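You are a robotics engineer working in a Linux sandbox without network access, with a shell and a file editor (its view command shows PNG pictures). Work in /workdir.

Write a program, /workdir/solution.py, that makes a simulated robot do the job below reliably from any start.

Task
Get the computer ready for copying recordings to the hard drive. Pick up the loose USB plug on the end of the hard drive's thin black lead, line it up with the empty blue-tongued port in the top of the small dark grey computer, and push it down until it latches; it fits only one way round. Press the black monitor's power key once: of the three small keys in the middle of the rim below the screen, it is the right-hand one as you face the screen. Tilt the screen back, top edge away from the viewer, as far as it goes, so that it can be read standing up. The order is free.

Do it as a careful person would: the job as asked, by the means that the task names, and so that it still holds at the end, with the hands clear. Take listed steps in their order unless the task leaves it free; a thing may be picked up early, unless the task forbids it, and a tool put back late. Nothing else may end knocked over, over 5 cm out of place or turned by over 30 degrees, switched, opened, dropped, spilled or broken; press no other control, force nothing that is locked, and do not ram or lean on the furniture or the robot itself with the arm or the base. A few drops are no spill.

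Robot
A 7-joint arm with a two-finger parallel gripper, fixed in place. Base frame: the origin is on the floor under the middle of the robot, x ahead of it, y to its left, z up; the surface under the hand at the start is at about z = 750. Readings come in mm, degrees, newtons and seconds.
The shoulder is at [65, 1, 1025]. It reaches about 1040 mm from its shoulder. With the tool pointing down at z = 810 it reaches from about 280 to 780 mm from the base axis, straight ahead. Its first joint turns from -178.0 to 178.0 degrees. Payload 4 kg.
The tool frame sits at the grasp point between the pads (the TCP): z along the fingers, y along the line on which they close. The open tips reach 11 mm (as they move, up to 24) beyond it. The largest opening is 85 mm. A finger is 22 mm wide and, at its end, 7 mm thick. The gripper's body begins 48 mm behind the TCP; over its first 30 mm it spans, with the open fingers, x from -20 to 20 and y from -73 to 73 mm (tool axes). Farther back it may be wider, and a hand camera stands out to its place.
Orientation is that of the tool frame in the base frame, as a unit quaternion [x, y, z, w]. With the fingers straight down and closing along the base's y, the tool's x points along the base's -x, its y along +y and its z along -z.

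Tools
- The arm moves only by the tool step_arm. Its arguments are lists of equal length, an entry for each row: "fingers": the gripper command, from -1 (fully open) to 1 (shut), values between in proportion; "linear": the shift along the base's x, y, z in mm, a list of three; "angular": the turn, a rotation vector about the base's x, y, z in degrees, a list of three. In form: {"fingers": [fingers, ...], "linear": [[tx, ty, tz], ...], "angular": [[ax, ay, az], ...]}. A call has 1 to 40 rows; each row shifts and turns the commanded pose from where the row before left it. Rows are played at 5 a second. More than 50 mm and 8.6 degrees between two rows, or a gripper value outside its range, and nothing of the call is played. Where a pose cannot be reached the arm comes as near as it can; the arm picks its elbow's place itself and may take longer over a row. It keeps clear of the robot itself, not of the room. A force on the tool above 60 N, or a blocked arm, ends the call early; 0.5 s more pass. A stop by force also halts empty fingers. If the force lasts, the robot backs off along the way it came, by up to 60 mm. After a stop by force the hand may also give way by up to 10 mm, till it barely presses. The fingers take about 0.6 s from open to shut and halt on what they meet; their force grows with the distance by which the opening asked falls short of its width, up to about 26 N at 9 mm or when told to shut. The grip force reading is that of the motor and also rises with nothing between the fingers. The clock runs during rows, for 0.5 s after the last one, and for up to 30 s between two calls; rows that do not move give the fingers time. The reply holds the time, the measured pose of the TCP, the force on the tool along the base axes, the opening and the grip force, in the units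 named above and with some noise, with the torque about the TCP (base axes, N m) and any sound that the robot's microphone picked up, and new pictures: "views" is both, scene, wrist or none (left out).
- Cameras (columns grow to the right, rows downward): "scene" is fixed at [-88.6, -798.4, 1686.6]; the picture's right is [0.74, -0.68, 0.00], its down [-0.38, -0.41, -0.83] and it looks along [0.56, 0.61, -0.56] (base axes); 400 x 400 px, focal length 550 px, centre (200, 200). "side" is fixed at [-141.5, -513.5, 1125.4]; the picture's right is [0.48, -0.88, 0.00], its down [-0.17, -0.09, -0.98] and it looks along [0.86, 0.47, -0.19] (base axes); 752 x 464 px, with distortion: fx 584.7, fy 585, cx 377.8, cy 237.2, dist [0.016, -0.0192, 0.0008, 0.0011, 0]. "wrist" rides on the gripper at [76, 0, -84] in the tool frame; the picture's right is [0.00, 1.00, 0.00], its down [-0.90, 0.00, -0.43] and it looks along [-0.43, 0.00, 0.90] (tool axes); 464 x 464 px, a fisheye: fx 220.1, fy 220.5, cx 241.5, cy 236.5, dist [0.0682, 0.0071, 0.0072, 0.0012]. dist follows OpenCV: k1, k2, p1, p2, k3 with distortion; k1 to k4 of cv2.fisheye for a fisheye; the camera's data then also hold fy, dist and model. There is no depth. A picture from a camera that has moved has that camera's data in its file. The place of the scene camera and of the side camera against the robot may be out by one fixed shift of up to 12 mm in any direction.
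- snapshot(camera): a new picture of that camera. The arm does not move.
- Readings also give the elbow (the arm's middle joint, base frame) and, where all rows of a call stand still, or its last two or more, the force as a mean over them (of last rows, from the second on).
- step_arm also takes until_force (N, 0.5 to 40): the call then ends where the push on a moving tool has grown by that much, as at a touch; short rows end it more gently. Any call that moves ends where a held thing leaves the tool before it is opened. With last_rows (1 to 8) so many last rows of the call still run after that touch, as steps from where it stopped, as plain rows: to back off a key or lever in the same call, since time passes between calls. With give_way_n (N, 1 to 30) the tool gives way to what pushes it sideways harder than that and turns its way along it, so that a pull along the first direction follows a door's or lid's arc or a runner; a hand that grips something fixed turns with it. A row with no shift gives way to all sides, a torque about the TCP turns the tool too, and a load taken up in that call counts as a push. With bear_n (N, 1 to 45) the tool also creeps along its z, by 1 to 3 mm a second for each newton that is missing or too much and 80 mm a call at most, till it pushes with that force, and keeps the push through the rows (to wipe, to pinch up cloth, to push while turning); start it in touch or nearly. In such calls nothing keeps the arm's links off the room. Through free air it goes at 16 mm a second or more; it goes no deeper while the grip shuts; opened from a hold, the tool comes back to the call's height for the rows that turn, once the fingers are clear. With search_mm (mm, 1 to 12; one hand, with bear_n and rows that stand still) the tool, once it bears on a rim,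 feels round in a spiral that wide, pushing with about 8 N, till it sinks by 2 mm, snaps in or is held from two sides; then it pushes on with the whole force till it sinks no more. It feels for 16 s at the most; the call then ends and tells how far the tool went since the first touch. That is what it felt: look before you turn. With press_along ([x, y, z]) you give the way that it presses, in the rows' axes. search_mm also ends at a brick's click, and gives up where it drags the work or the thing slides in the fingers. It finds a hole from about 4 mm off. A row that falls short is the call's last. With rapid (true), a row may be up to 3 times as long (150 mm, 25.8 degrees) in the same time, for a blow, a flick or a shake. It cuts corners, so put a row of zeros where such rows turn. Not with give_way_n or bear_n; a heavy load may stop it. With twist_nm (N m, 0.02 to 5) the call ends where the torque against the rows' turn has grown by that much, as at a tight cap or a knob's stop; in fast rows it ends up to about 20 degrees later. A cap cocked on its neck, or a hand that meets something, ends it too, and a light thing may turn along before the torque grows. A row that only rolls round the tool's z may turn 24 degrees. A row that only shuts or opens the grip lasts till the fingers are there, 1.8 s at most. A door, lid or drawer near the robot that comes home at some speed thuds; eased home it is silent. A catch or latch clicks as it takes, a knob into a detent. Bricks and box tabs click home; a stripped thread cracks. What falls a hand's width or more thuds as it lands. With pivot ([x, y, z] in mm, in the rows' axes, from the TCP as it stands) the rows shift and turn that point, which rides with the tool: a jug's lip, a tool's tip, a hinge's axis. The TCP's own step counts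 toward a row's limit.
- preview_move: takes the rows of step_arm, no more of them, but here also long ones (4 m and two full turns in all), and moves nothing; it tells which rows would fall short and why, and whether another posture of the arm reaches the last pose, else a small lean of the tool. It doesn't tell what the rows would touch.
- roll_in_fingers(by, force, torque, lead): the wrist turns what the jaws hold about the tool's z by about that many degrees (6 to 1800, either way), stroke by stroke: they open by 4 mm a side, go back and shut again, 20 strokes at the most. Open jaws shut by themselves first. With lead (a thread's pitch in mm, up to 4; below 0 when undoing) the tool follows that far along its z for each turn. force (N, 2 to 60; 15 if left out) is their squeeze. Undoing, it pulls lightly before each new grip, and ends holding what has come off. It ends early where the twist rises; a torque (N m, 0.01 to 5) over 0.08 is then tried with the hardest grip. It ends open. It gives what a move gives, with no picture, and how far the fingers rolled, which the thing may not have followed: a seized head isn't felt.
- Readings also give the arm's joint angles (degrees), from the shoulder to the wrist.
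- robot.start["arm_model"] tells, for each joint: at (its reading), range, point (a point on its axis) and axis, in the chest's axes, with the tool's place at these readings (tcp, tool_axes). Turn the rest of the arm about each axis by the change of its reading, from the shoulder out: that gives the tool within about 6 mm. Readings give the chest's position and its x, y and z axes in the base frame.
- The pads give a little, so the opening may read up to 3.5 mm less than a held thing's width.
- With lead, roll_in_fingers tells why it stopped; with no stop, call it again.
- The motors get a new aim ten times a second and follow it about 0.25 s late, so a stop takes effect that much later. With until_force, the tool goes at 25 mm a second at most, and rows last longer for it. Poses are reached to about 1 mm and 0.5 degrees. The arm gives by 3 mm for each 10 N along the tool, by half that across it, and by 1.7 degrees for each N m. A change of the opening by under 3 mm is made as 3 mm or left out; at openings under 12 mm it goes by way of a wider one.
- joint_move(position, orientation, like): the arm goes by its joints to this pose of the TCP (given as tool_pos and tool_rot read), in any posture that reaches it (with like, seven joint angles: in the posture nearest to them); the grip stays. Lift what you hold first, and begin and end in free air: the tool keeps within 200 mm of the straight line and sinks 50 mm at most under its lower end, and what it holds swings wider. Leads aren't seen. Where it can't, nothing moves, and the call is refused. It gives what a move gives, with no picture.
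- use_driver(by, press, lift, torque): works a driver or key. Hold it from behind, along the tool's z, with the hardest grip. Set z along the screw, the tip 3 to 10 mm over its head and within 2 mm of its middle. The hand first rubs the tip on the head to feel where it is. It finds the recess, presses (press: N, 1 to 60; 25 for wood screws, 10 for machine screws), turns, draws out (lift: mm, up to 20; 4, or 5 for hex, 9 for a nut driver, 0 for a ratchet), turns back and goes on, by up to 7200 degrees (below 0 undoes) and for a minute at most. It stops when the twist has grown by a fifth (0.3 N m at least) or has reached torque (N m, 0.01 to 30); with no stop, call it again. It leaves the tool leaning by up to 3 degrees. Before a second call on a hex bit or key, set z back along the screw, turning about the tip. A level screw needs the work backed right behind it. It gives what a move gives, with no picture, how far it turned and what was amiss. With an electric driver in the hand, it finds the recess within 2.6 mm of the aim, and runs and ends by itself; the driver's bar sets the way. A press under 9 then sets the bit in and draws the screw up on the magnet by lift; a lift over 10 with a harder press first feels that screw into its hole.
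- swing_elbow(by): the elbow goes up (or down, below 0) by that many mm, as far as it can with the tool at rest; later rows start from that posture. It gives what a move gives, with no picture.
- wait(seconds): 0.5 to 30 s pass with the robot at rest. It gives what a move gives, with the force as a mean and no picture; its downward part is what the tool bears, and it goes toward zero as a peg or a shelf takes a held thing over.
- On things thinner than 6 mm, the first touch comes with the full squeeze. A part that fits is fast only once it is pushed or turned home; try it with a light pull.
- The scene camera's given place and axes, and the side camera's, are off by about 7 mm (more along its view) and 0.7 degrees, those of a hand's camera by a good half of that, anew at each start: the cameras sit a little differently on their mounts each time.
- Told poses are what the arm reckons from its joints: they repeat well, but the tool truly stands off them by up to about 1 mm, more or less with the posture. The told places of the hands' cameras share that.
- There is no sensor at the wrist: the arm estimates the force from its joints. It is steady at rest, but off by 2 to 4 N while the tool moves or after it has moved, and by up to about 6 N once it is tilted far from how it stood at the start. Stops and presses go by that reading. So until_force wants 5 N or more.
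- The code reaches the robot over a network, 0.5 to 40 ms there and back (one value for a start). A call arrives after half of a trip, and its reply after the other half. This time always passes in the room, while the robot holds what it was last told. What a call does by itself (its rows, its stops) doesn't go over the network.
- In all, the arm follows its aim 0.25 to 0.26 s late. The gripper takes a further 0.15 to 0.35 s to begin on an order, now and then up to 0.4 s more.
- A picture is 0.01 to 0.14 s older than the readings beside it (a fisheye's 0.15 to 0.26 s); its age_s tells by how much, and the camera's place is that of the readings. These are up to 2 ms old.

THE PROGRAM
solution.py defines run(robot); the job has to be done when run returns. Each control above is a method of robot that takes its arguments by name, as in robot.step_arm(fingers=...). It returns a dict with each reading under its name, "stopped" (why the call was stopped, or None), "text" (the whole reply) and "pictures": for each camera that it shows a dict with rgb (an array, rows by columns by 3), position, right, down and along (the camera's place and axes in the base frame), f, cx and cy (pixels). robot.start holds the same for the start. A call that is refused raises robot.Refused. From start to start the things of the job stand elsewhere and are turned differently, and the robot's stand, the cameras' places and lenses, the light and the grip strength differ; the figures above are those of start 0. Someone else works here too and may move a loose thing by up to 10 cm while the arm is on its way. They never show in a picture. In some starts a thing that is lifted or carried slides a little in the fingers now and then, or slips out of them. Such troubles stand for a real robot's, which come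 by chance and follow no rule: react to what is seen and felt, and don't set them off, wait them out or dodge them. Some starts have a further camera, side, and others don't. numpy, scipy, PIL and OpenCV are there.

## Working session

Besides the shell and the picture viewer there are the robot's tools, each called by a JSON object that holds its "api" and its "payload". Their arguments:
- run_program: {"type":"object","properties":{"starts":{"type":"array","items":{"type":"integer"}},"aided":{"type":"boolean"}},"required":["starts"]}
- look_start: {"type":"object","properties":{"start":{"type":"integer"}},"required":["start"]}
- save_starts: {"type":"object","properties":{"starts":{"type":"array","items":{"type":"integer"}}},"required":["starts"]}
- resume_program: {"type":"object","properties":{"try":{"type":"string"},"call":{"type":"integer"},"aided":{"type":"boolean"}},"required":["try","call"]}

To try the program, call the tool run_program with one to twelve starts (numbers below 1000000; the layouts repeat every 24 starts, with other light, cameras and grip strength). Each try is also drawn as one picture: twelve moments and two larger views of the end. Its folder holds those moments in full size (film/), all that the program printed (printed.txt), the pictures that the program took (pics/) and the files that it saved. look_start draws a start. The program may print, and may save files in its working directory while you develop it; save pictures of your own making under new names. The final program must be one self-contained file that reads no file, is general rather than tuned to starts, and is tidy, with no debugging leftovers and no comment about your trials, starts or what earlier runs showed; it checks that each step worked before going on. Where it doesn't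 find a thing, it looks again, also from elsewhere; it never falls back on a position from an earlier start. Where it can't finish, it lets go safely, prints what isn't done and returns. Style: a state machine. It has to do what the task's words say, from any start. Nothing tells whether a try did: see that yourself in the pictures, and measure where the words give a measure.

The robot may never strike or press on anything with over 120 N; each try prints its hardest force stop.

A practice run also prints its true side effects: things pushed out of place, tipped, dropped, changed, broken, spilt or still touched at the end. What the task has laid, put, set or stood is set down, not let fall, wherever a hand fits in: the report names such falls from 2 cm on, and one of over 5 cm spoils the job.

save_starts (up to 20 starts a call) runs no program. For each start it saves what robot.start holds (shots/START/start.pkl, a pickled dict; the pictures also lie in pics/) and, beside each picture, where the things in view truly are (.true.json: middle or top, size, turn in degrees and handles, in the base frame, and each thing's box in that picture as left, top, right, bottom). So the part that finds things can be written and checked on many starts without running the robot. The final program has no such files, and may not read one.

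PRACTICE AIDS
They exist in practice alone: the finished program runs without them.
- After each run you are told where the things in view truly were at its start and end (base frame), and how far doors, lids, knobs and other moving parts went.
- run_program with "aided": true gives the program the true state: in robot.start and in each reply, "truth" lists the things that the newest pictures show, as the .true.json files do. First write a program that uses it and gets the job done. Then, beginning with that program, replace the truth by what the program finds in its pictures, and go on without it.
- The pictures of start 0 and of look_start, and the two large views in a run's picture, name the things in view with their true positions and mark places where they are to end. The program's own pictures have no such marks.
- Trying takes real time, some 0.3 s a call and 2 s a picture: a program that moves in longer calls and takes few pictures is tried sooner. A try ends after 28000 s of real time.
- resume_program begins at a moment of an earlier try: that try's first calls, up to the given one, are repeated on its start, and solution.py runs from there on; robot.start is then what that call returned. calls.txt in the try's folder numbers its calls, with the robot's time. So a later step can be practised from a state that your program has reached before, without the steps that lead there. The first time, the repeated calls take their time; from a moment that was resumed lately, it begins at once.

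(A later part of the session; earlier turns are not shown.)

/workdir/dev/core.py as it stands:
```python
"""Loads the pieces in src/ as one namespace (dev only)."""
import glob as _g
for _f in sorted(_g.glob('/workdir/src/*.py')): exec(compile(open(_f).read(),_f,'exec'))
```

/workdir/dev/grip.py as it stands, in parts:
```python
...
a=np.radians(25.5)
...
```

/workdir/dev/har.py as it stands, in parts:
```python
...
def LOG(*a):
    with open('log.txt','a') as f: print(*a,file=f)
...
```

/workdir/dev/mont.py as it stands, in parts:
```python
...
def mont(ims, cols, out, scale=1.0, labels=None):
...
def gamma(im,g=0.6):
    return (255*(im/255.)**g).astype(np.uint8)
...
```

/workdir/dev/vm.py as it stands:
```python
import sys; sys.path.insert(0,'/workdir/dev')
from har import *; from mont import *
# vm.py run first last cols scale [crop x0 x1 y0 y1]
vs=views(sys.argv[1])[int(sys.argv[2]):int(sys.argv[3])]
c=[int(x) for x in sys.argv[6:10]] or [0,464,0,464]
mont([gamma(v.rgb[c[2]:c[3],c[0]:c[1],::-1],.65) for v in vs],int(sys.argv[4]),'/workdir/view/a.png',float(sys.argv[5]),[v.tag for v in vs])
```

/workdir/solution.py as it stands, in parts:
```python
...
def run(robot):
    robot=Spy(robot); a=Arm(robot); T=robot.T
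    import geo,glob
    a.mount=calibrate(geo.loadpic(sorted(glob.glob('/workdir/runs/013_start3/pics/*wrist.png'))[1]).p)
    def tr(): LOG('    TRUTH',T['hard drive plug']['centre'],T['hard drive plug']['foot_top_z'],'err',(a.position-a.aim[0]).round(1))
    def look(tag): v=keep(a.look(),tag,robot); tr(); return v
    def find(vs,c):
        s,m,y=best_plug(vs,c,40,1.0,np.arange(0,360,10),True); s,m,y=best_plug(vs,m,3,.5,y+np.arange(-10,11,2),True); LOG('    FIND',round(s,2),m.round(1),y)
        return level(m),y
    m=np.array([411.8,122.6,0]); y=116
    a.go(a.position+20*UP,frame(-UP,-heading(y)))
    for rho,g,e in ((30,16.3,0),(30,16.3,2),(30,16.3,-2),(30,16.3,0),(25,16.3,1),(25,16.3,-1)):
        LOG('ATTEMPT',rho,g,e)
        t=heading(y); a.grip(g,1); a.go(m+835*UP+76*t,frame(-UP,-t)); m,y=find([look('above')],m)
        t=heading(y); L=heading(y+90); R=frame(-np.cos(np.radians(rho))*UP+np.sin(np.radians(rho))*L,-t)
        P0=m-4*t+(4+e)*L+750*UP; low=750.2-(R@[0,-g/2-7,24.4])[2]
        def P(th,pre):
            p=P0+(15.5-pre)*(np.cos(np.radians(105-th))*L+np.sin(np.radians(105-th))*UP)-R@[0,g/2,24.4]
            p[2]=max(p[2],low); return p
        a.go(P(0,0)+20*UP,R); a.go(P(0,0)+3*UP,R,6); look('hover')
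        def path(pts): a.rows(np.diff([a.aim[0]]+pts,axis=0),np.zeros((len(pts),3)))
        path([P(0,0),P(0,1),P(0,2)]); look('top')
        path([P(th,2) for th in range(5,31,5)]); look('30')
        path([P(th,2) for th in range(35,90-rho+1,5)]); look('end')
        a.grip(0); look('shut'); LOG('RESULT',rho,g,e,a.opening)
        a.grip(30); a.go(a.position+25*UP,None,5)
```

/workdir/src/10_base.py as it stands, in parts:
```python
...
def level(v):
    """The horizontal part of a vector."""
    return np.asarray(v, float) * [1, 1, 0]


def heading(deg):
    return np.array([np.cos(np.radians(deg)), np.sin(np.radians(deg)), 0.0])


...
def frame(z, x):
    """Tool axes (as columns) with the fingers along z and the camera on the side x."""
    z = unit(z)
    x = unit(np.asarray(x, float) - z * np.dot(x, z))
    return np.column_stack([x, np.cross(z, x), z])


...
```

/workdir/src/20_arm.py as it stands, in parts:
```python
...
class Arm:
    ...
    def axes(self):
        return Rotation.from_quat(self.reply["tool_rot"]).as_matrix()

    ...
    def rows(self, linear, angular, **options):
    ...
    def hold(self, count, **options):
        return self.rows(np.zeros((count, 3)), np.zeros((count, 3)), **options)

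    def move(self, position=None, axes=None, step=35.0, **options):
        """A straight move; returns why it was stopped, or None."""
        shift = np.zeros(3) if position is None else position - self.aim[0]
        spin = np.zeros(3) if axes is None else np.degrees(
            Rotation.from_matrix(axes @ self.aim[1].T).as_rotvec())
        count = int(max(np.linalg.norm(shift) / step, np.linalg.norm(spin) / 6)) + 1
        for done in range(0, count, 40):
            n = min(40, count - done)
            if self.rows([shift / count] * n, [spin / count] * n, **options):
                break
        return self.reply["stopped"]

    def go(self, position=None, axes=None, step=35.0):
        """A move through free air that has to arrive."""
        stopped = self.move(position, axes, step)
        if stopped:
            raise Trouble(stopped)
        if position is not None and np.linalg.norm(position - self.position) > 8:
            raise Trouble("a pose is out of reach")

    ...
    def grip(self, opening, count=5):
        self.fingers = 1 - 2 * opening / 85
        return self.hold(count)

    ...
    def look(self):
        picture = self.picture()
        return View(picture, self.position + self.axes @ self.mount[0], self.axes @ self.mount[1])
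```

View /workdir/view/a.png

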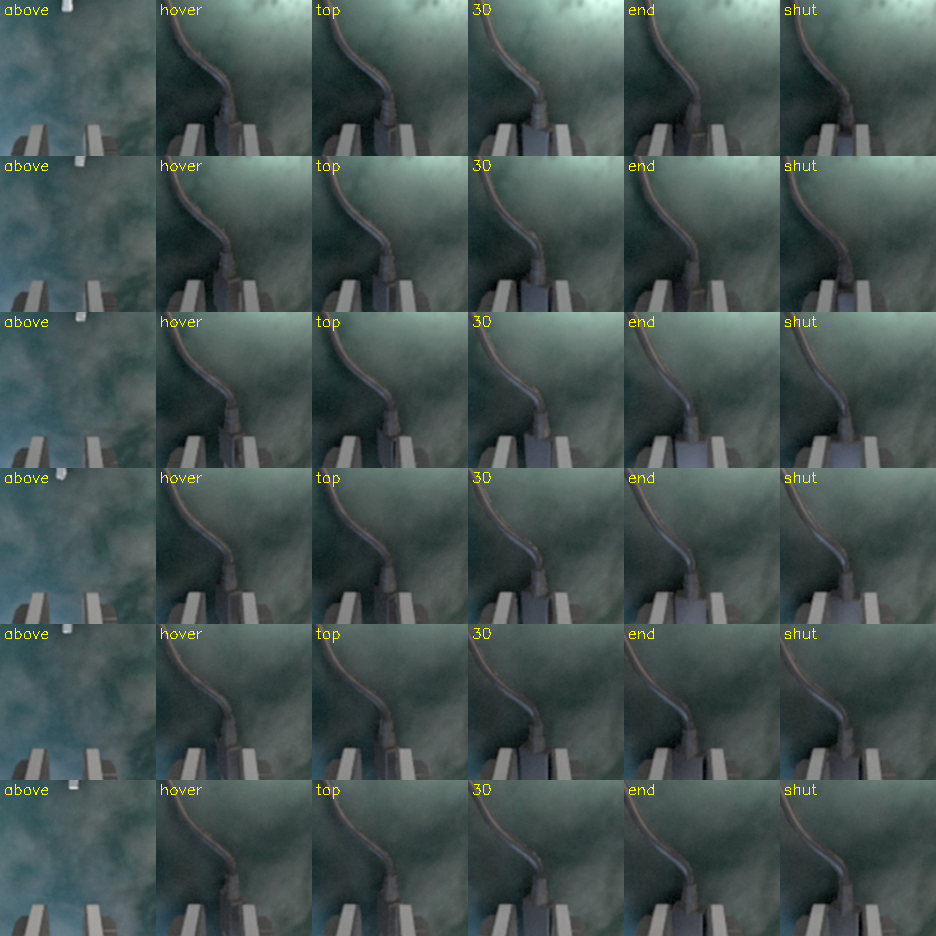

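```bash
cd /workdir
python3 - <<'EOF'
s=open('src/20_arm.py').read()
s=s.replace('''        """A straight move; returns why it was stopped, or None."""
''','''        """A straight move; returns why it was stopped, or None."""
        self.aim = (self.aim[0] + self.position) / 2, self.axes
''')
open('src/20_arm.py','w').write(s)
s=open('solution.py').read()
i=s.index("    for rho,g,e in")
s=s[:i]+'''    for rho,g,e in ((30,16.3,0),(30,16.3,2),(30,16.3,-2),(30,16.3,1),(30,16.3,-1),(30,16.3,0)):
        LOG('ATTEMPT',rho,g,e)
        t=heading(y); a.grip(g,1); a.go(m+835*UP+76*t,frame(-UP,-t)); m,y=find([look('above')],m)
        t=heading(y); L=heading(y+90); R=frame(-np.cos(np.radians(rho))*UP+np.sin(np.radians(rho))*L,-t)
        P0=m-4*t+(4+e)*L+750*UP
        def P(th): return P0+15.8*(np.cos(np.radians(108-th))*L+np.sin(np.radians(108-th))*UP)-R@[0,g/2,24.4]
        a.go(P(0)+20*UP,R); a.go(P(0)+1*UP,R,6); a.hold(5,bear_n=8,press_along=[0,0,-1]); look('top')
        d=np.diff([P(th) for th in np.linspace(0,56,22)],axis=0)
        a.rows(d,0*d,bear_n=8,press_along=[0,0,-1]); look('end')
        a.grip(0); look('shut'); LOG('RESULT',rho,g,e,a.opening)
        if a.opening>12:
            c=a.position+a.axes@[0,0,24.4]; R0=frame(-UP,-t)
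            a.go(level(c)+(757+24.4)*UP,R0); a.hold(6,bear_n=15,press_along=[0,0,-1]); look('flat')
            a.fingers=1-2*15.2/85; a.hold(8,bear_n=15,press_along=[0,0,-1])
            a.rows(np.zeros((5,3)),[-2*L]*5,bear_n=15,press_along=[0,0,-1],pivot=[0,0,-24.4]); a.hold(3,bear_n=10,press_along=[0,0,-1])
            a.grip(0); look('seated'); LOG('RESULT2',a.opening,a.position+a.axes@[11,0,24.4],np.degrees(np.arccos(a.axes[:,2]@t)))
            a.go(a.position+30*UP,None,10); look('up'); LOG('INHAND',(a.axes.T@(T['hard drive plug']['centre']-a.position)).round(1)); a.go(a.position-27*UP,None,10)
        a.grip(30); a.go(a.position+25*UP,None,5)
'''
open('solution.py','w').write(s)
EOF
```

```text
(no output)
```

{"api": "resume_program", "payload": {"try": "013_start3", "call": 30, "aided": true}}

```text
start 3: the program ran to its end; ended at 309 s after 145 calls; force stops 0; side effects: none; picture: runs/021_start3/film.png
truly, at the start (base frame, mm): hard drive plug middle [442.0, -159.0, 757.0], turned 33.0 degrees; small computer middle [881.0, 111.0, 815.0], turned -98.0 degrees; monitor power key middle [621.0, -348.0, 820.0], slid to -0.0 (shut 0.0, open 1.0); monitor screen middle [636.0, -334.0, 962.0], turned to 0.0 degrees (shut -15.0, open 4.0); hard drive lead middle [540.0, -27.0, 753.0]
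truly, at the end (base frame, mm): hard drive plug middle [369.0, 109.0, 757.0], turned 174.0 degrees; small computer middle [881.0, 111.0, 815.0], turned -98.0 degrees; monitor power key middle [621.0, -348.0, 820.0], slid to -0.0 (shut 0.0, open 1.0); monitor screen middle [636.0, -334.0, 962.0], turned to 0.0 degrees (shut -15.0, open 4.0); hard drive lead middle [515.0, 41.0, 753.0]; external hard drive middle [690.0, -25.0, 758.0], turned -90.0 degrees; side cutting pliers middle [352.0, -279.0, 757.0], turned -90.0 degrees; pliers handle middle [433.0, -278.0, 758.0], turned to -0.0 degrees (shut 0.0, open 62.0); capo lever middle [739.0, 265.0, 755.0], turned to 0.0 degrees (shut 0.0, open -24.0); ukulele capo middle [732.0, 292.0, 755.0], turned -90.0 degrees; tuner display middle [516.0, -295.0, 800.0], turned to -0.0 degrees (shut -150.0, open 150.0); mahogany ukulele c string tuning peg middle [460.0, -318.0, 768.0], turned to -0.0 degrees (shut 0.0, open 360.0); clip tuner middle [513.0, -304.0, 774.0], turned -26.0 degrees; long white string offcut middle [314.0, -342.0, 754.0]
truly, parts that move: monitor power key slides from 0 (shut) to 1 (open) mm: -0 at the start, -0 to -0 on the way, -0 at the end; monitor screen turns from -15 (shut) to 4 (open) degrees: 0 at the start, 0 to 0 on the way, 0 at the end; spruce ukulele e string tuning peg turns from 0 (shut) to 360 (open) degrees: 0 at the start, 0 to 0 on the way, 0 at the end; spruce ukulele a string tuning peg turns from 0 (shut) to 360 (open) degrees: 0 at the start, 0 to 0 on the way, 0 at the end; capo lever turns from 0 (shut) to -24 (open) degrees: 0 at the start, 0 to 0 on the way, 0 at the end; spruce ukulele c string tuning peg turns from 0 (shut) to 360 (open) degrees: -0 at the start, -0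 to -0 on the way, -0 at the end; spruce ukulele g string tuning peg turns from 0 (shut) to 360 (open) degrees: -0 at the start, -0 to -0 on the way, -0 at the end; pliers handle turns from 0 (shut) to 62 (open) degrees: -0 at the start, -0 to -0 on the way, -0 at the end
```

```bash
cd /workdir && grep -E "PIC|FIND|TRUTH|RES|ATT|INH" runs/021_start3/log.txt | cut -c1-72 | awk '/step_/{printf "%s %s %s %s %s %s %s ",$6,$8,$9,$10,$11,$12,$13; next}{print}'; python3 dev/vm.py 021_start3 0 42 7 1.2 180 310 160 320
```

```text
ATTEMPT 30 16.3 0
834.8] [-0.7, 0.0, -0.3] o 15.9 0.0     TRUTH [412.0, 122.0, 757.0] [750.0, 765.0] err [ 0.1  0.1 -0.2]
    FIND 2.27 [411.8 122.7 765. ] 116
780.4] [-0.2, -1.5, 7.7] o 16.5 1.4     TRUTH [412.0, 122.0, 757.0] [750.0, 765.0] err [0.1 0.1 0. ]
777.7] [1.8, -0.1, 6.5] o 15.9 0.4     TRUTH [406.0, 119.0, 757.0] [750.0, 764.0] err [ 0.   0.  -0.1]
777.7] [1.5, -0.5, 6.3] o 15.1 35.0     TRUTH [407.0, 119.0, 757.0] [750.0, 764.0] err [-0.2 -0.2 -0.1]
RESULT 30 16.3 0 15.1
778.0] [-0.8, -0.5, 14.2] o 15.1 34.6     TRUTH [407.0, 119.0, 754.0] [750.0, 758.0] err [0. 0. 0.]
775.5] [-0.7, 0.6, 12.1] o 8.1 11.0     TRUTH [406.0, 119.0, 758.0] [750.0, 765.0] err [-0.6 -0.4 -0.1]
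RESULT2 8.1 [412.43564334 106.49199522 749.59539137] 80.29808891159627
801.3] [0.5, -0.1, -1.8] o 8.1 10.9     TRUTH [405.0, 118.0, 783.0] [776.0, 791.0] err [-1.  -0.5 -4.2]
INHAND [-3.6  0.4 19.2]
ATTEMPT 30 16.3 2
832.8] [0.3, -1.6, 0.7] o 16.5 0.2     TRUTH [405.0, 117.0, 757.0] [750.0, 765.0] err [ 0.3  0.9 -2.2]
    FIND 2.14 [404.5 117.9 765. ] 106
780.2] [0.3, -0.9, 7.8] o 17.3 1.9     TRUTH [405.0, 117.0, 757.0] [750.0, 765.0] err [0.1 0.1 0. ]
777.7] [5.9, 0.6, 9.4] o 16.5 0.3     TRUTH [400.0, 115.0, 758.0] [750.0, 766.0] err [0. 0. 0.]
777.4] [3.3, 0.2, 9.9] o 15.7 35.0     TRUTH [399.0, 115.0, 758.0] [750.0, 766.0] err [-1.5 -0.3 -0.3]
RESULT 30 16.3 2 15.7
775.6] [-1.4, -0.9, 14.2] o 15.1 35.6     TRUTH [395.0, 114.0, 754.0] [750.0, 759.0] err [0.2 0.1 0. ]
775.6] [-0.2, 0.5, 9.9] o 8.1 34.8     TRUTH [396.0, 113.0, 758.0] [750.0, 766.0] err [0.1 0.  0. ]
RESULT2 8.1 [399.98090063 100.5941217  749.68114709] 80.17746212453291
803.0] [0.5, -1.9, -0.1] o 8.1 34.9     TRUTH [395.0, 114.0, 785.0] [777.0, 793.0] err [-0.6  0.7 -2.6]
INHAND [-3.5  0.7 18.9]
ATTEMPT 30 16.3 -2
834.6] [0.2, -2.0, 0.4] o 15.9 0.1     TRUTH [395.0, 114.0, 757.0] [750.0, 765.0] err [-0.   0.6 -0.4]
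    FIND 2.07 [394.9 114.7 765. ] 100
780.4] [0.6, -0.2, 8.0] o 16.5 1.9     TRUTH [395.0, 114.0, 757.0] [750.0, 765.0] err [-0.1 -0.1  0. ]
778.1] [-2.7, -2.5, 6.0] o 16.7 2.9     TRUTH [387.0, 113.0, 757.0] [750.0, 764.0] err [ 0.1  0.3 -0.3]
778.2] [-1.5, -0.9, 5.3] o 14.9 34.5     TRUTH [390.0, 113.0, 757.0] [750.0, 764.0] err [ 1.5  0.5 -0.2]
RESULT 30 16.3 -2 14.9
778.8] [-0.2, -0.5, 14.8] o 14.9 34.9     TRUTH [392.0, 114.0, 754.0] [750.0, 758.0] err [0. 0. 0.]
775.6] [-2.8, 0.9, 9.5] o 8.1 34.9     TRUTH [391.0, 111.0, 758.0] [750.0, 765.0] err [-1.9 -0.1 -0.1]
RESULT2 8.1 [392.67435163 100.2473503  749.68091804] 80.17353451292422
802.2] [-0.2, -0.8, -2.1] o 8.1 34.7     TRUTH [390.0, 111.0, 784.0] [777.0, 792.0] err [-0.3 -0.2 -3.4]
INHAND [-1.3  0.5 18.7]
ATTEMPT 30 16.3 1
834.5] [0.3, 0.7, 0.2] o 15.9 0.1     TRUTH [391.0, 112.0, 757.0] [750.0, 765.0] err [-0.1  0.4 -0.5]
    FIND 2.12 [390.6 113.5 765. ] 96
780.2] [-0.4, -1.3, 8.1] o 16.5 1.9     TRUTH [391.0, 112.0, 757.0] [750.0, 765.0] err [0. 0. 0.]
777.6] [3.9, -0.7, 9.3] o 16.5 1.0     TRUTH [384.0, 111.0, 757.0] [750.0, 765.0] err [ 0.   0.  -0.1]
777.3] [2.0, 0.1, 7.3] o 15.7 34.5     TRUTH [385.0, 111.0, 758.0] [750.0, 766.0] err [-0.6  0.2 -0.4]
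RESULT 30 16.3 1 15.7
775.9] [-1.2, -1.7, 13.4] o 15.1 34.9     TRUTH [383.0, 111.0, 754.0] [750.0, 758.0] err [0.2 0.  0. ]
775.7] [1.9, -0.9, 10.0] o 8.1 15.2     TRUTH [385.0, 111.0, 758.0] [749.0, 767.0] err [ 0.6 -0.2 -0.2]
RESULT2 8.1 [386.2363181   97.59871624 749.8010933 ] 80.34513864718382
802.3] [1.6, -0.5, -1.2] o 8.1 15.1     TRUTH [382.0, 111.0, 783.0] [773.0, 793.0] err [-2.1  0.4 -3.4]
INHAND [-3.   0.6 20.1]
ATTEMPT 30 16.3 -1
833.5] [-0.5, -0.9, -0.3] o 16.5 0.0     TRUTH [382.0, 111.0, 757.0] [750.0, 765.0] err [-0.6  0.1 -1.5]
    FIND 2.2 [381.6 112.  765. ] 94
780.4] [0.7, -0.2, 7.1] o 16.7 1.0     TRUTH [381.0, 111.0, 757.0] [750.0, 765.0] err [ 0.   0.  -0.1]
777.8] [-1.4, -2.3, 8.2] o 16.7 1.6     TRUTH [374.0, 111.0, 757.0] [750.0, 764.0] err [ 0.2  0.  -0.1]
777.5] [-1.5, -0.1, 5.7] o 15.7 34.8     TRUTH [376.0, 111.0, 758.0] [750.0, 766.0] err [ 0.6  0.3 -0.4]
RESULT 30 16.3 -1 15.7
776.0] [-2.1, -2.0, 14.5] o 15.1 34.8     TRUTH [376.0, 112.0, 754.0] [750.0, 758.0] err [0.2 0.  0. ]
775.7] [-0.8, -0.3, 12.8] o 8.1 10.2     TRUTH [376.0, 110.0, 758.0] [750.0, 765.0] err [0.1 0.3 0. ]
RESULT2 8.1 [377.2784007   97.24115358 749.78310943] 80.19248437069098
802.2] [1.0, -1.1, -2.2] o 8.1 9.9     TRUTH [376.0, 110.0, 784.0] [777.0, 792.0] err [-0.6 -0.8 -3.5]
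INHAND [-3.6 -0.4 19.1]
ATTEMPT 30 16.3 0
833.8] [0.1, -2.2, 0.5] o 16.5 0.1     TRUTH [376.0, 110.0, 757.0] [750.0, 765.0] err [ 0.   0.2 -1.2]
    FIND 2.11 [375.6 110.  765. ] 92
780.0] [0.1, -2.0, 8.5] o 17.3 2.3     TRUTH [376.0, 109.0, 757.0] [750.0, 765.0] err [ 0.2  0.1 -0.1]
777.8] [0.0, -0.5, 7.9] o 16.7 1.3     TRUTH [369.0, 109.0, 757.0] [750.0, 764.0] err [ 0.1  0.  -0.1]
777.8] [1.0, -0.2, 8.3] o 15.1 34.7     TRUTH [369.0, 110.0, 757.0] [750.0, 764.0] err [-0.7  0.5 -0.1]
RESULT 30 16.3 0 15.1
778.3] [-1.4, -2.1, 14.2] o 14.9 34.8     TRUTH [369.0, 110.0, 754.0] [749.0, 758.0] err [0.1 0.1 0. ]
775.7] [-2.5, 0.5, 10.5] o 8.1 10.3     TRUTH [368.0, 110.0, 757.0] [750.0, 765.0] err [-0.7 -0.6 -0.1]
RESULT2 8.1 [368.64283816  96.08894221 749.79126145] 80.26427998941625
803.1] [-0.6, -2.2, -1.4] o 8.1 10.1     TRUTH [369.0, 109.0, 785.0] [777.0, 792.0] err [ 0.7 -0.4 -2.6]
INHAND [-3.4 -0.1 19. ]
```

View /workdir/view/a.png

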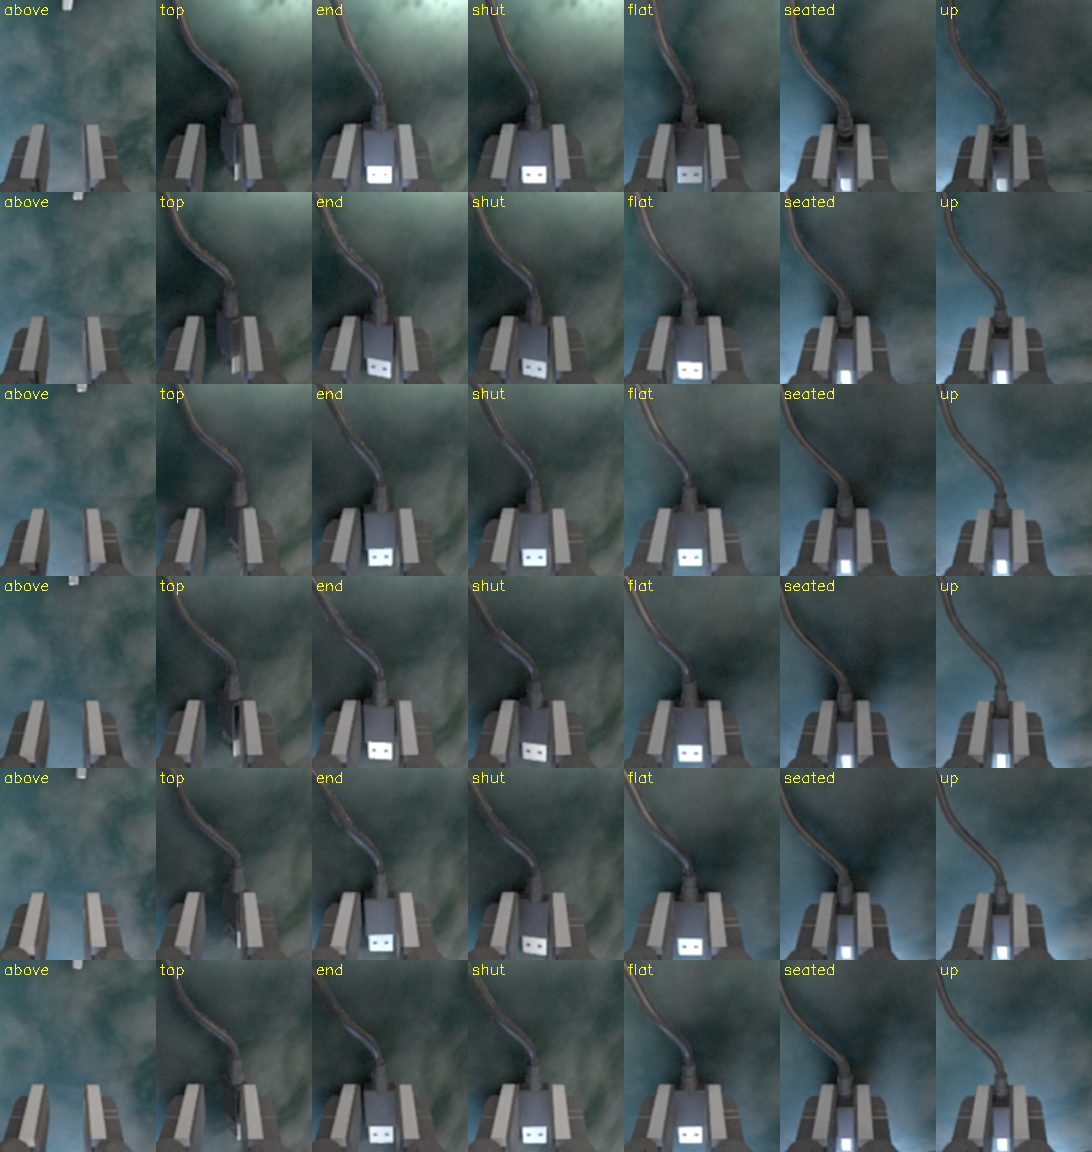

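```bash
cd /workdir
cp solution.py dev/exp021.py; tail -22 runs/013_start0/log.txt | cut -c1-330; echo; cut -c1-300 runs/014_start0/log.txt; cat runs/014_start0/solution.py; cat runs/013_start0/calls.txt | tail -14
```

```text
29 step_ 65.1 [426.4, 126.2, 778.2] F [0.9, -0.2, -0.3] o 34.8 0.1 q [0, 40, -2, 116, -36, 36, -45]   
30 step_ 67.0 [426.3, 126.2, 778.2] F [1.0, -0.1, 0.1] o 8.1 25.7 q [0, 40, -2, 116, -36, 36, -45]   
31 step_ 68.1 [426.3, 126.2, 778.2] F [0.9, -0.2, 0.1] o 8.1 25.4 q [0, 40, -2, 116, -36, 36, -45]   PIC
    TRUTH [422.0, 137.0, 758.0] [750.0, 765.0] [690.0, -25.0, 758.0] [-3.1  1.1 23.1]
TIP [-22.99087195  -0.57306163  31.67416524]
32 step_ 69.8 [426.6, 126.0, 857.8] F [-0.1, -2.2, -1.2] o 8.1 25.9 q [3, 29, 2, 113, -30, 48, -53]   
33 step_ 70.9 [426.6, 126.1, 857.6] F [0.0, -2.3, -1.0] o 8.1 25.6 q [3, 29, 2, 113, -30, 48, -53]   PIC
    TRUTH [423.0, 136.0, 837.0] [829.0, 845.0] [690.0, -25.0, 758.0] [-2.   0.7 23. ]
34 joint 74.5 [474.0, 116.1, 899.9] F [-1.2, 0.3, -0.2] o 8.1 25.9 q [15, 26, 0, 102, 0, 52, 0]   
35 step_ 77.6 [617.8, 157.3, 950.5] F [-0.6, 0.9, 0.0] o 8.1 25.3 q [16, 33, 0, 135, 0, -56, 0]   
36 step_ 78.7 [617.8, 157.3, 950.4] F [-0.2, 0.8, 0.1] o 8.1 25.6 q [16, 33, 0, 135, 0, -56, 0]   PIC
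    TRUTH [636.0, 163.0, 939.0] [916.0, 962.0] [690.0, -25.0, 758.0] [-3.3 -0.6 22. ]
37 step_ 85.0 [892.9, 241.3, 932.7] F [-0.3, -0.7, -0.7] o 8.1 25.6 q [40, 62, 28, 68, -87, -19, 50]   
38 step_ 86.1 [893.3, 241.1, 933.2] F [0.0, -0.9, -0.9] o 8.1 26.0 q [40, 62, 28, 68, -87, -18, 50]   PIC
    TRUTH [911.0, 239.0, 920.0] [897.0, 944.0] [724.0, 10.0, 758.0] [-5.6 -0.4 21.4]
40 step_ 91.3 [893.2, 240.7, 916.4] F [0.3, -1.5, 2.9] o 8.1 25.3 q [40, 64, 28, 68, -83, -19, 44] stopped in row 23: the force on the tool changed by as much as was asked; the commanded pose now lies on the row's line, as far along as the tool got ["stopped in row 23: the force on the tool changed by as much as was asked; the c
41 step_ 92.4 [893.2, 240.7, 916.4] F [0.4, -1.5, 2.5] o 8.1 26.2 q [40, 64, 28, 68, -83, -19, 44]   PIC
    TRUTH [911.0, 239.0, 904.0] [880.0, 927.0] [724.0, 10.0, 758.0] [-5.  -0.7 21.2]
42 step_ 109.6 [894.2, 243.3, 913.5] F [4.0, -6.4, 9.3] o 8.1 25.6 q [41, 65, 29, 68, -80, -20, 40]  ['the tool went since the first touch: [0.9, 2.0, -2.8]'] 
43 step_ 110.7 [894.2, 243.4, 913.5] F [4.4, -6.2, 9.2] o 8.1 25.7 q [41, 65, 29, 68, -80, -20, 40]   PIC
    TRUTH [912.0, 241.0, 902.0] [878.0, 927.0] [724.0, 10.0, 758.0] [-4.7 -0.2 20.8]
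tip [1.34268801 0.72570082 1.06348934]

1 step_ 87.0 [893.1, 241.2, 933.3] F [0.0, -0.9, -0.9] o 8.1 26.1 q [40, 62, 28, 68, -87, -18, 50]   PIC
    TRUTH -3.4 1.5 [897.0, 944.0] 172.0 6 [-5.6 -0.3 21.7]
2 step_ 88.0 [897.5, 240.3, 921.1] F [0.9, -0.3, 1.2] o 8.1 25.9 q [40, 63, 28, 67, -86, -18, 48]   
3 step_ 90.9 [897.1, 240.3, 916.1] F [1.1, -0.7, 2.8] o 8.1 26.0 q [40, 64, 28, 67, -84, -19, 45] stopped in row 12: the force on the tool changed by as much as was asked; the commanded pose now lies on the row's line, as far along as the tool got ["stopped in row 12: the force on the tool changed b
4 step_ 91.8 [897.1, 240.1, 916.2] F [0.8, -1.3, 1.9] o 8.1 25.7 q [40, 64, 28, 67, -84, -18, 46]   PIC
    TRUTH 0.7 2.0 [880.0, 927.0] 172.0 6 [-4.6 -0.3 21.3]
5 step_ 92.5 [897.0, 240.7, 921.3] F [0.3, 0.1, -0.6] o 8.1 25.9 q [39, 63, 28, 67, -86, -18, 48]   
6 step_ 93.2 [900.8, 240.1, 921.6] F [0.5, -0.3, -1.2] o 8.1 25.9 q [39, 64, 27, 65, -89, -19, 52]   
7 step_ 96.4 [900.0, 240.2, 916.1] F [-0.7, -1.2, 0.1] o 8.1 25.5 q [39, 64, 28, 66, -87, -19, 49] stopped in row 13: the force on the tool changed by as much as was asked; the commanded pose now lies on the row's line, as far along as the tool got ["stopped in row 13: the force on the tool changed 
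8 step_ 97.3 [900.0, 240.2, 916.2] F [-0.7, -1.1, -0.6] o 8.1 25.7 q [39, 64, 28, 66, -87, -19, 49]   PIC
    TRUTH 3.6 1.5 [880.0, 927.0] 172.0 6 [-4.6 -0.4 21.4]
9 step_ 98.0 [900.5, 239.0, 922.0] F [-1.7, 0.5, -2.4] o 8.1 25.8 q [39, 64, 27, 66, -88, -19, 50]   
10 step_ 98.7 [903.2, 240.5, 921.4] F [-1.1, 0.4, -2.1] o 8.1 26.0 q [39, 64, 27, 65, -89, -19, 52]   
11 step_ 101.7 [902.5, 240.6, 916.1] F [-0.5, 1.2, 0.2] o 8.1 25.0 q [39, 64, 28, 65, -86, -19, 49] stopped in row 12: the force on the tool changed by as much as was asked; the commanded pose now lies on the row's line, as far along as the tool got ["stopped in row 12: the force on the tool changed
12 step_ 102.6 [902.5, 240.4, 916.3] F [-1.0, 1.0, -0.9] o 8.1 25.8 q [39, 64, 27, 65, -87, -19, 50]   PIC
    TRUTH 6.6 1.1 [880.0, 927.0] 172.0 7 [-4.5 -0.2 21.9]
13 step_ 103.3 [902.6, 240.6, 921.4] F [-0.1, 1.4, -1.2] o 8.1 25.6 q [38, 64, 27, 65, -88, -19, 52]   
14 step_ 104.0 [899.4, 241.0, 921.8] F [0.7, 0.8, -1.1] o 8.1 25.6 q [39, 63, 27, 66, -87, -19, 50]   
15 step_ 107.0 [899.0, 241.0, 916.2] F [1.8, -1.0, 1.1] o 8.1 26.4 q [39, 64, 28, 66, -85, -19, 47] stopped in row 13: the force on the tool changed by as much as was asked; the commanded pose now lies on the row's line, as far along as the tool got ["stopped in row 13: the force on the tool changed
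16 step_ 125.8 [892.6, 245.0, 901.2] F [0.0, -0.9, 3.9] o 8.1 25.8 q [42, 68, 28, 65, -86, -27, 46] stopped in row 10: it sank and bears again, or is held from two sides; the commanded pose is now the measured one ['the tool went since the first touch: [-6.4, 4.0, -15.0]', 'heard: snap', 'stopped in
17 step_ 126.7 [892.6, 245.0, 901.2] F [0.4, -0.9, 4.0] o 8.1 25.9 q [42, 68, 28, 65, -86, -27, 46]   PIC
    TRUTH -2.7 -0.6 [868.0, 915.0] 169.0 5 [-3.6 -0.2 22. ]
import sys; sys.path.insert(0,'/workdir/dev')
from har import *
from core import *
import geo
def run(robot):
    robot=Spy(robot); a=Arm(robot); T=robot.T; a.fingers=1
    cc=geo.truth(0)['small computer']; c=np.array(cc['centre'])
    ex=heading(cc['yaw']); ey=heading(cc['yaw']+90); port=c+65*UP-27.2*ex-69.5*ey; h=-ex
    def tr(): t=T['hard drive plug']; d=t['centre']-port; LOG('    TRUTH',round(d@h,1),round(d@ey,1),t['foot_top_z'],t['yaw'],t['tilt'],(a.axes.T@(t['centre']-a.position)).round(1))
    def look(): a.hold(2,views='wrist'); tr()
    look(); Ri=a.axes; p0=a.position; p0[2]=921
    for d in (4,7,10):
        a.go(p0+d*h,Ri,8); a.move(a.position-16*UP,None,1,until_force=6); look(); a.go(a.position+6*UP)
    a.go(p0+6*h,Ri,8); a.move(a.position-16*UP,None,1,until_force=6)
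    a.hold(10,bear_n=20,search_mm=5,press_along=[0,0,-1]); look(); robot.snapshot(camera='side')
31 68.1 s step_arm
32 69.8 s step_arm
33 70.9 s step_arm
34 74.5 s joint_move
35 77.6 s step_arm
36 78.7 s step_arm
37 85.0 s step_arm
38 86.1 s step_arm
39 86.2 s snapshot
40 91.3 s step_arm
41 92.4 s step_arm
42 109.6 s step_arm
43 110.7 s step_arm
44 110.7 s snapshot
```

```bash
cd /workdir && cat dev/mont.py dev/wc.py; cat runs/004_start0/solution.py | head -40; python3 - <<'EOF'
import sys; sys.path.insert(0,'dev')
from mont import *; import cv2
ims=[cv2.imread(f'shots/{s}/pics/000_scene.png') for s in (0,3,12,17,18,21,22,23)]
mont([gamma(i,.75) for i in ims],4,'view/a.png',1.0,[str(s) for s in (0,3,12,17,18,21,22,23)])
EOF
```

```text
import sys, cv2, numpy as np
def mont(ims, cols, out, scale=1.0, labels=None):
    ims=[cv2.resize(i,None,fx=scale,fy=scale,interpolation=cv2.INTER_CUBIC if scale>1 else cv2.INTER_AREA) for i in ims]
    h=max(i.shape[0] for i in ims); w=max(i.shape[1] for i in ims)
    rows=(len(ims)+cols-1)//cols
    M=np.zeros((rows*h,cols*w,3),np.uint8)
    for k,i in enumerate(ims):
        if i.ndim==2: i=cv2.cvtColor(i,cv2.COLOR_GRAY2BGR)
        i=i.copy()
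        if labels: cv2.putText(i,str(labels[k]),(3,14),0,0.5,(0,255,255),1)
        M[k//cols*h:k//cols*h+i.shape[0],k%cols*w:k%cols*w+i.shape[1]]=i
    cv2.imwrite(out,M)
def gamma(im,g=0.6):
    return (255*(im/255.)**g).astype(np.uint8)
if __name__=='__main__':
    for cam in ['scene','wrist','side']:
        for j in range(2):
            ss=range(12*j,12*j+12)
            mont([cv2.imread(f'shots/{s}/pics/000_{cam}.png') for s in ss],4 if cam!='side' else 3,f'view/{cam}{j}.png',1.0 if cam!='side' else 0.8,list(ss))
import sys,glob,time; sys.path.insert(0,'/workdir/dev')
from geo import *; from mont import *
import grip
from scipy.optimize import least_squares
np.set_printoptions(suppress=True,linewidth=200)
HOLES=np.array([[18,-29.95,-54],[18,-24.2,-60.65],[18,29.95,-54],[18,24.2,-60.65]])
def calib(rgbs):
    g=np.mean([r.astype(np.float32).mean(2) for r in rgbs],0); h,v=grip.find(g,HOLES)
    return least_squares(lambda x:np.r_[(grip.cam(x).proj(HOLES)-h).ravel()/.4,x[3:]/.25],np.zeros(6)).x
def fix(c,x):
    d=Cam(c.p); d.cx-=.5; d.cy-=.5; d.pos=c.pos+c.R@x[:3]; d.R=c.R@Rot.from_rotvec(np.radians(x[3:6])).as_matrix(); return d
def load(run,n=3):
    f=sorted(glob.glob(f'/workdir/runs/{run}/pics/*wrist.png')); cams=[loadpic(p) for p in f]
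    x=calib([c.rgb for c in cams[:n]]); out=[fix(c,x) for c in cams]
    for c,p in zip(out,f): c.name=p.split('/')[-1][:3]; c.x=x
    return out
def hd(a): return np.array([np.cos(np.radians(a)),np.sin(np.radians(a)),0])
def peak(c,P,ex,ey,fn,w=16,res=.25):
    im=c.ortho(P,ex,ey,w,w,res).astype(np.float32); v=cv2.GaussianBlur(fn(im),(0,0),2); v=np.maximum(v-(np.median(v)+v.max())/2,0); n=v.shape[0]
    g=(np.arange(n)+.5)*res-w/2; return P+ex*(v.sum(0)@g)/v.sum()+ey*(v.sum(1)@g)/v.sum()
def tri(cs,Ps):
    A=np.zeros((3,3));b=np.zeros(3)
    for c,P in zip(cs,Ps):
        d=P-c.pos; L=np.linalg.norm(d); d/=L; M=(np.eye(3)-np.outer(d,d))/L**2; A+=M;b+=M@c.pos
    return np.linalg.solve(A,b)
import sys, pickle; sys.path.insert(0,'/workdir/dev')
from lib import *
UP=np.array([0,0,1.])
def hd(a): return np.array([np.cos(np.radians(a)),np.sin(np.radians(a)),0])
def lean(az,t): return frame(hd(az)*np.sin(np.radians(t))-UP*np.cos(np.radians(t)),hd(az)+UP*np.tan(np.radians(min(t,80))))
def run(robot):
    a=Arm(robot)
    T={t['name']:t for t in robot.start['truth']}
    sc=robot.start['pictures']['scene']; m=sc['position']+sc['along']*(850-sc['position'][2])/sc['along'][2]
    S=np.array([60,0,0.]); A=np.degrees(np.arctan2(m[1],m[0]-60))
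    pl=np.array(T['hard drive plug']['centre']); cc=T['small computer']; c=np.array(cc['centre'])
    mon=T['monitor screen']; r=unit(mon['axis']); n=np.cross(UP,r); key=np.array(mon['centre'])+21*r-6*n; key[2]=820
    na=np.degrees(np.arctan2(n[1],n[0]))
    ex=hd(cc['yaw']); ey=hd(cc['yaw']+90); port=c+65*UP-30*ex-70*ey
    def mount():
        w=a.last['pictures']['wrist']; print('   mount',(a.R.T@(w['position']-a.p)).round(2),(a.R.T@w['along']).round(4),(a.R.T@w['right']).round(4),w['age_s'])
    p=a.p; p[2]=1240
    a.go(p,views='wrist',hold=2); mount()
    a.last=robot.joint_move(position=(S+380*hd(A-30)+1240*UP).tolist(),orientation=Rot.from_matrix(lean(A-30,25)).as_quat().tolist(),like=[A-30,0,0,80,0,75,0]); a.log('jm'); print(a.last['text'])
    a.go(views='wrist',hold=1); mount()
    a.go(S+480*hd(A)+1220*UP,lean(A,35),views='both',hold=2); mount()
    a.go(S+560*hd(A+15)+1150*UP,lean(A+15,45),views='wrist',hold=2); mount()
    pa=np.degrees(np.arctan2(port[1],port[0]-60))
    a.go(port-60*hd(pa)+130*UP,lean(pa,50),views='wrist',hold=2); mount()
    h=max([-ex,ey],key=lambda v:v@hd(pa)); ha=np.degrees(np.arctan2(h[1],h[0]))
    a.go(port-10*h+55*UP,lean(ha,60),views='wrist',hold=2); mount()
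    a.go(port-100*hd(pa)+160*UP,lean(pa,50))
    da=na-31
    st=pl+150*hd(da+90)
    a.go(st+20*hd(da)+250*UP,lean(da,10),views='wrist',hold=2); mount()
    a.go(pl+70*hd(da+90)-30*hd(da)+130*UP,lean(da,0),views='wrist',hold=2); mount()
    a.go(pl+70*hd(da+90)-30*hd(da)+250*UP,lean(da,0))
    a.grip=1
    a.go(key-220*n+200*UP,lean(na,55),views='wrist',hold=2); mount()
    a.go(key-130*n+70*UP,lean(na,60),views='wrist',hold=2); mount()
    a.go(key-65*n+35*UP,lean(na,60),views='wrist',hold=2); mount()
    a.go(key-150*n+300*UP,lean(na,70),views='both',hold=2); mount()
```

View /workdir/view/a.png

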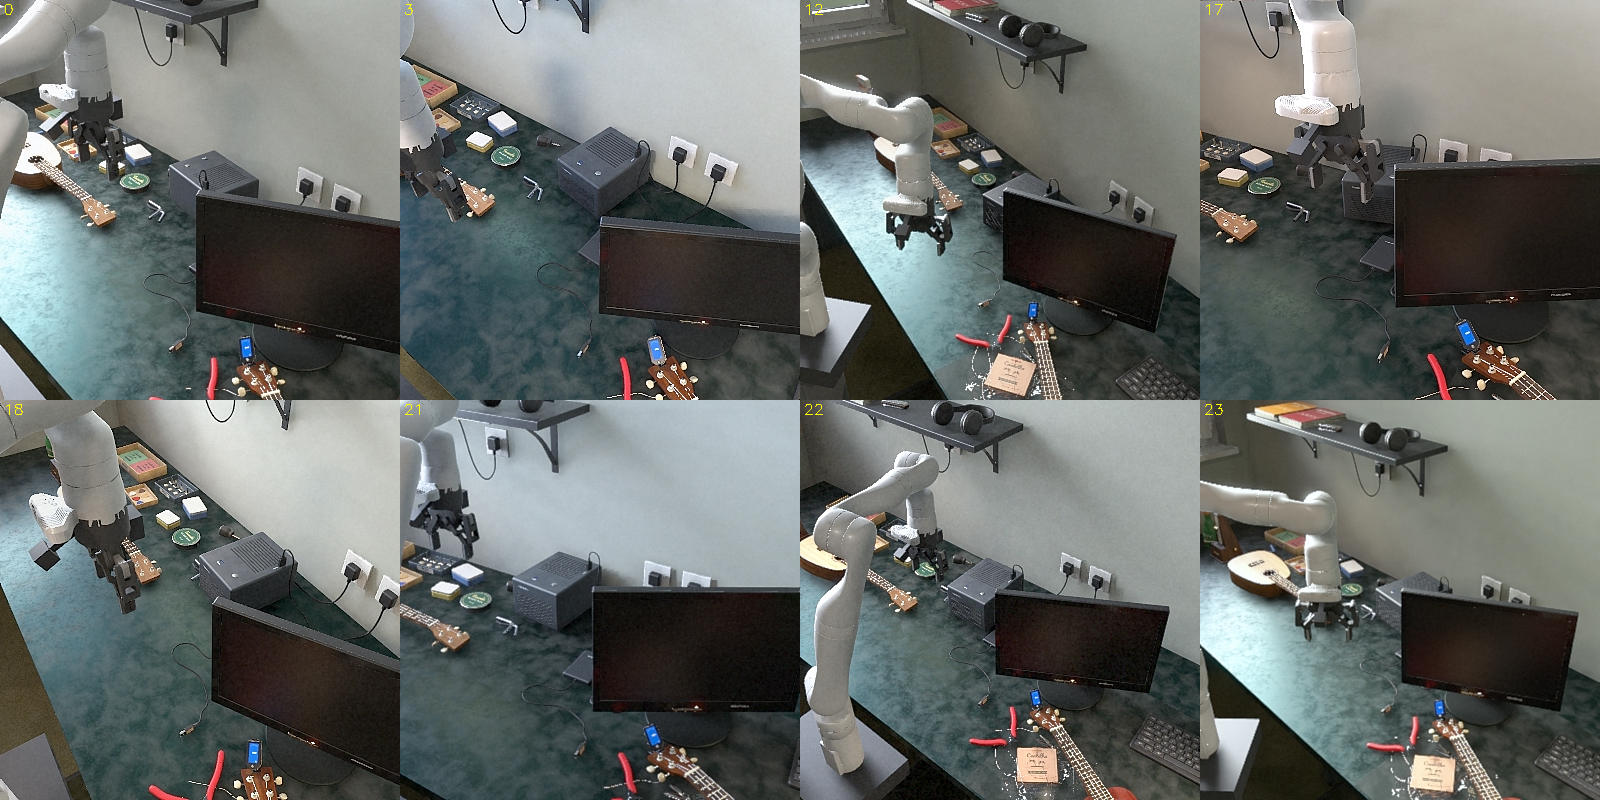

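```bash
cd /workdir && python3 - <<'EOF'
import sys,glob; sys.path.insert(0,'dev')
from mont import *; import cv2
ims=[];lab=[]
for s,idx in ((17,(2,3,4,5)),(23,(2,3,4,5)),(0,(9,10,11,12))):
    f=sorted(glob.glob(f'runs/004_start{s}/pics/*wrist.png'))
    for i in idx: ims.append(gamma(cv2.imread(f[i])[:330],.7)); lab.append(f'{s}:{i}')
mont(ims,4,'view/a.png',1.0,lab)
EOF
```

```text
(no output)
```

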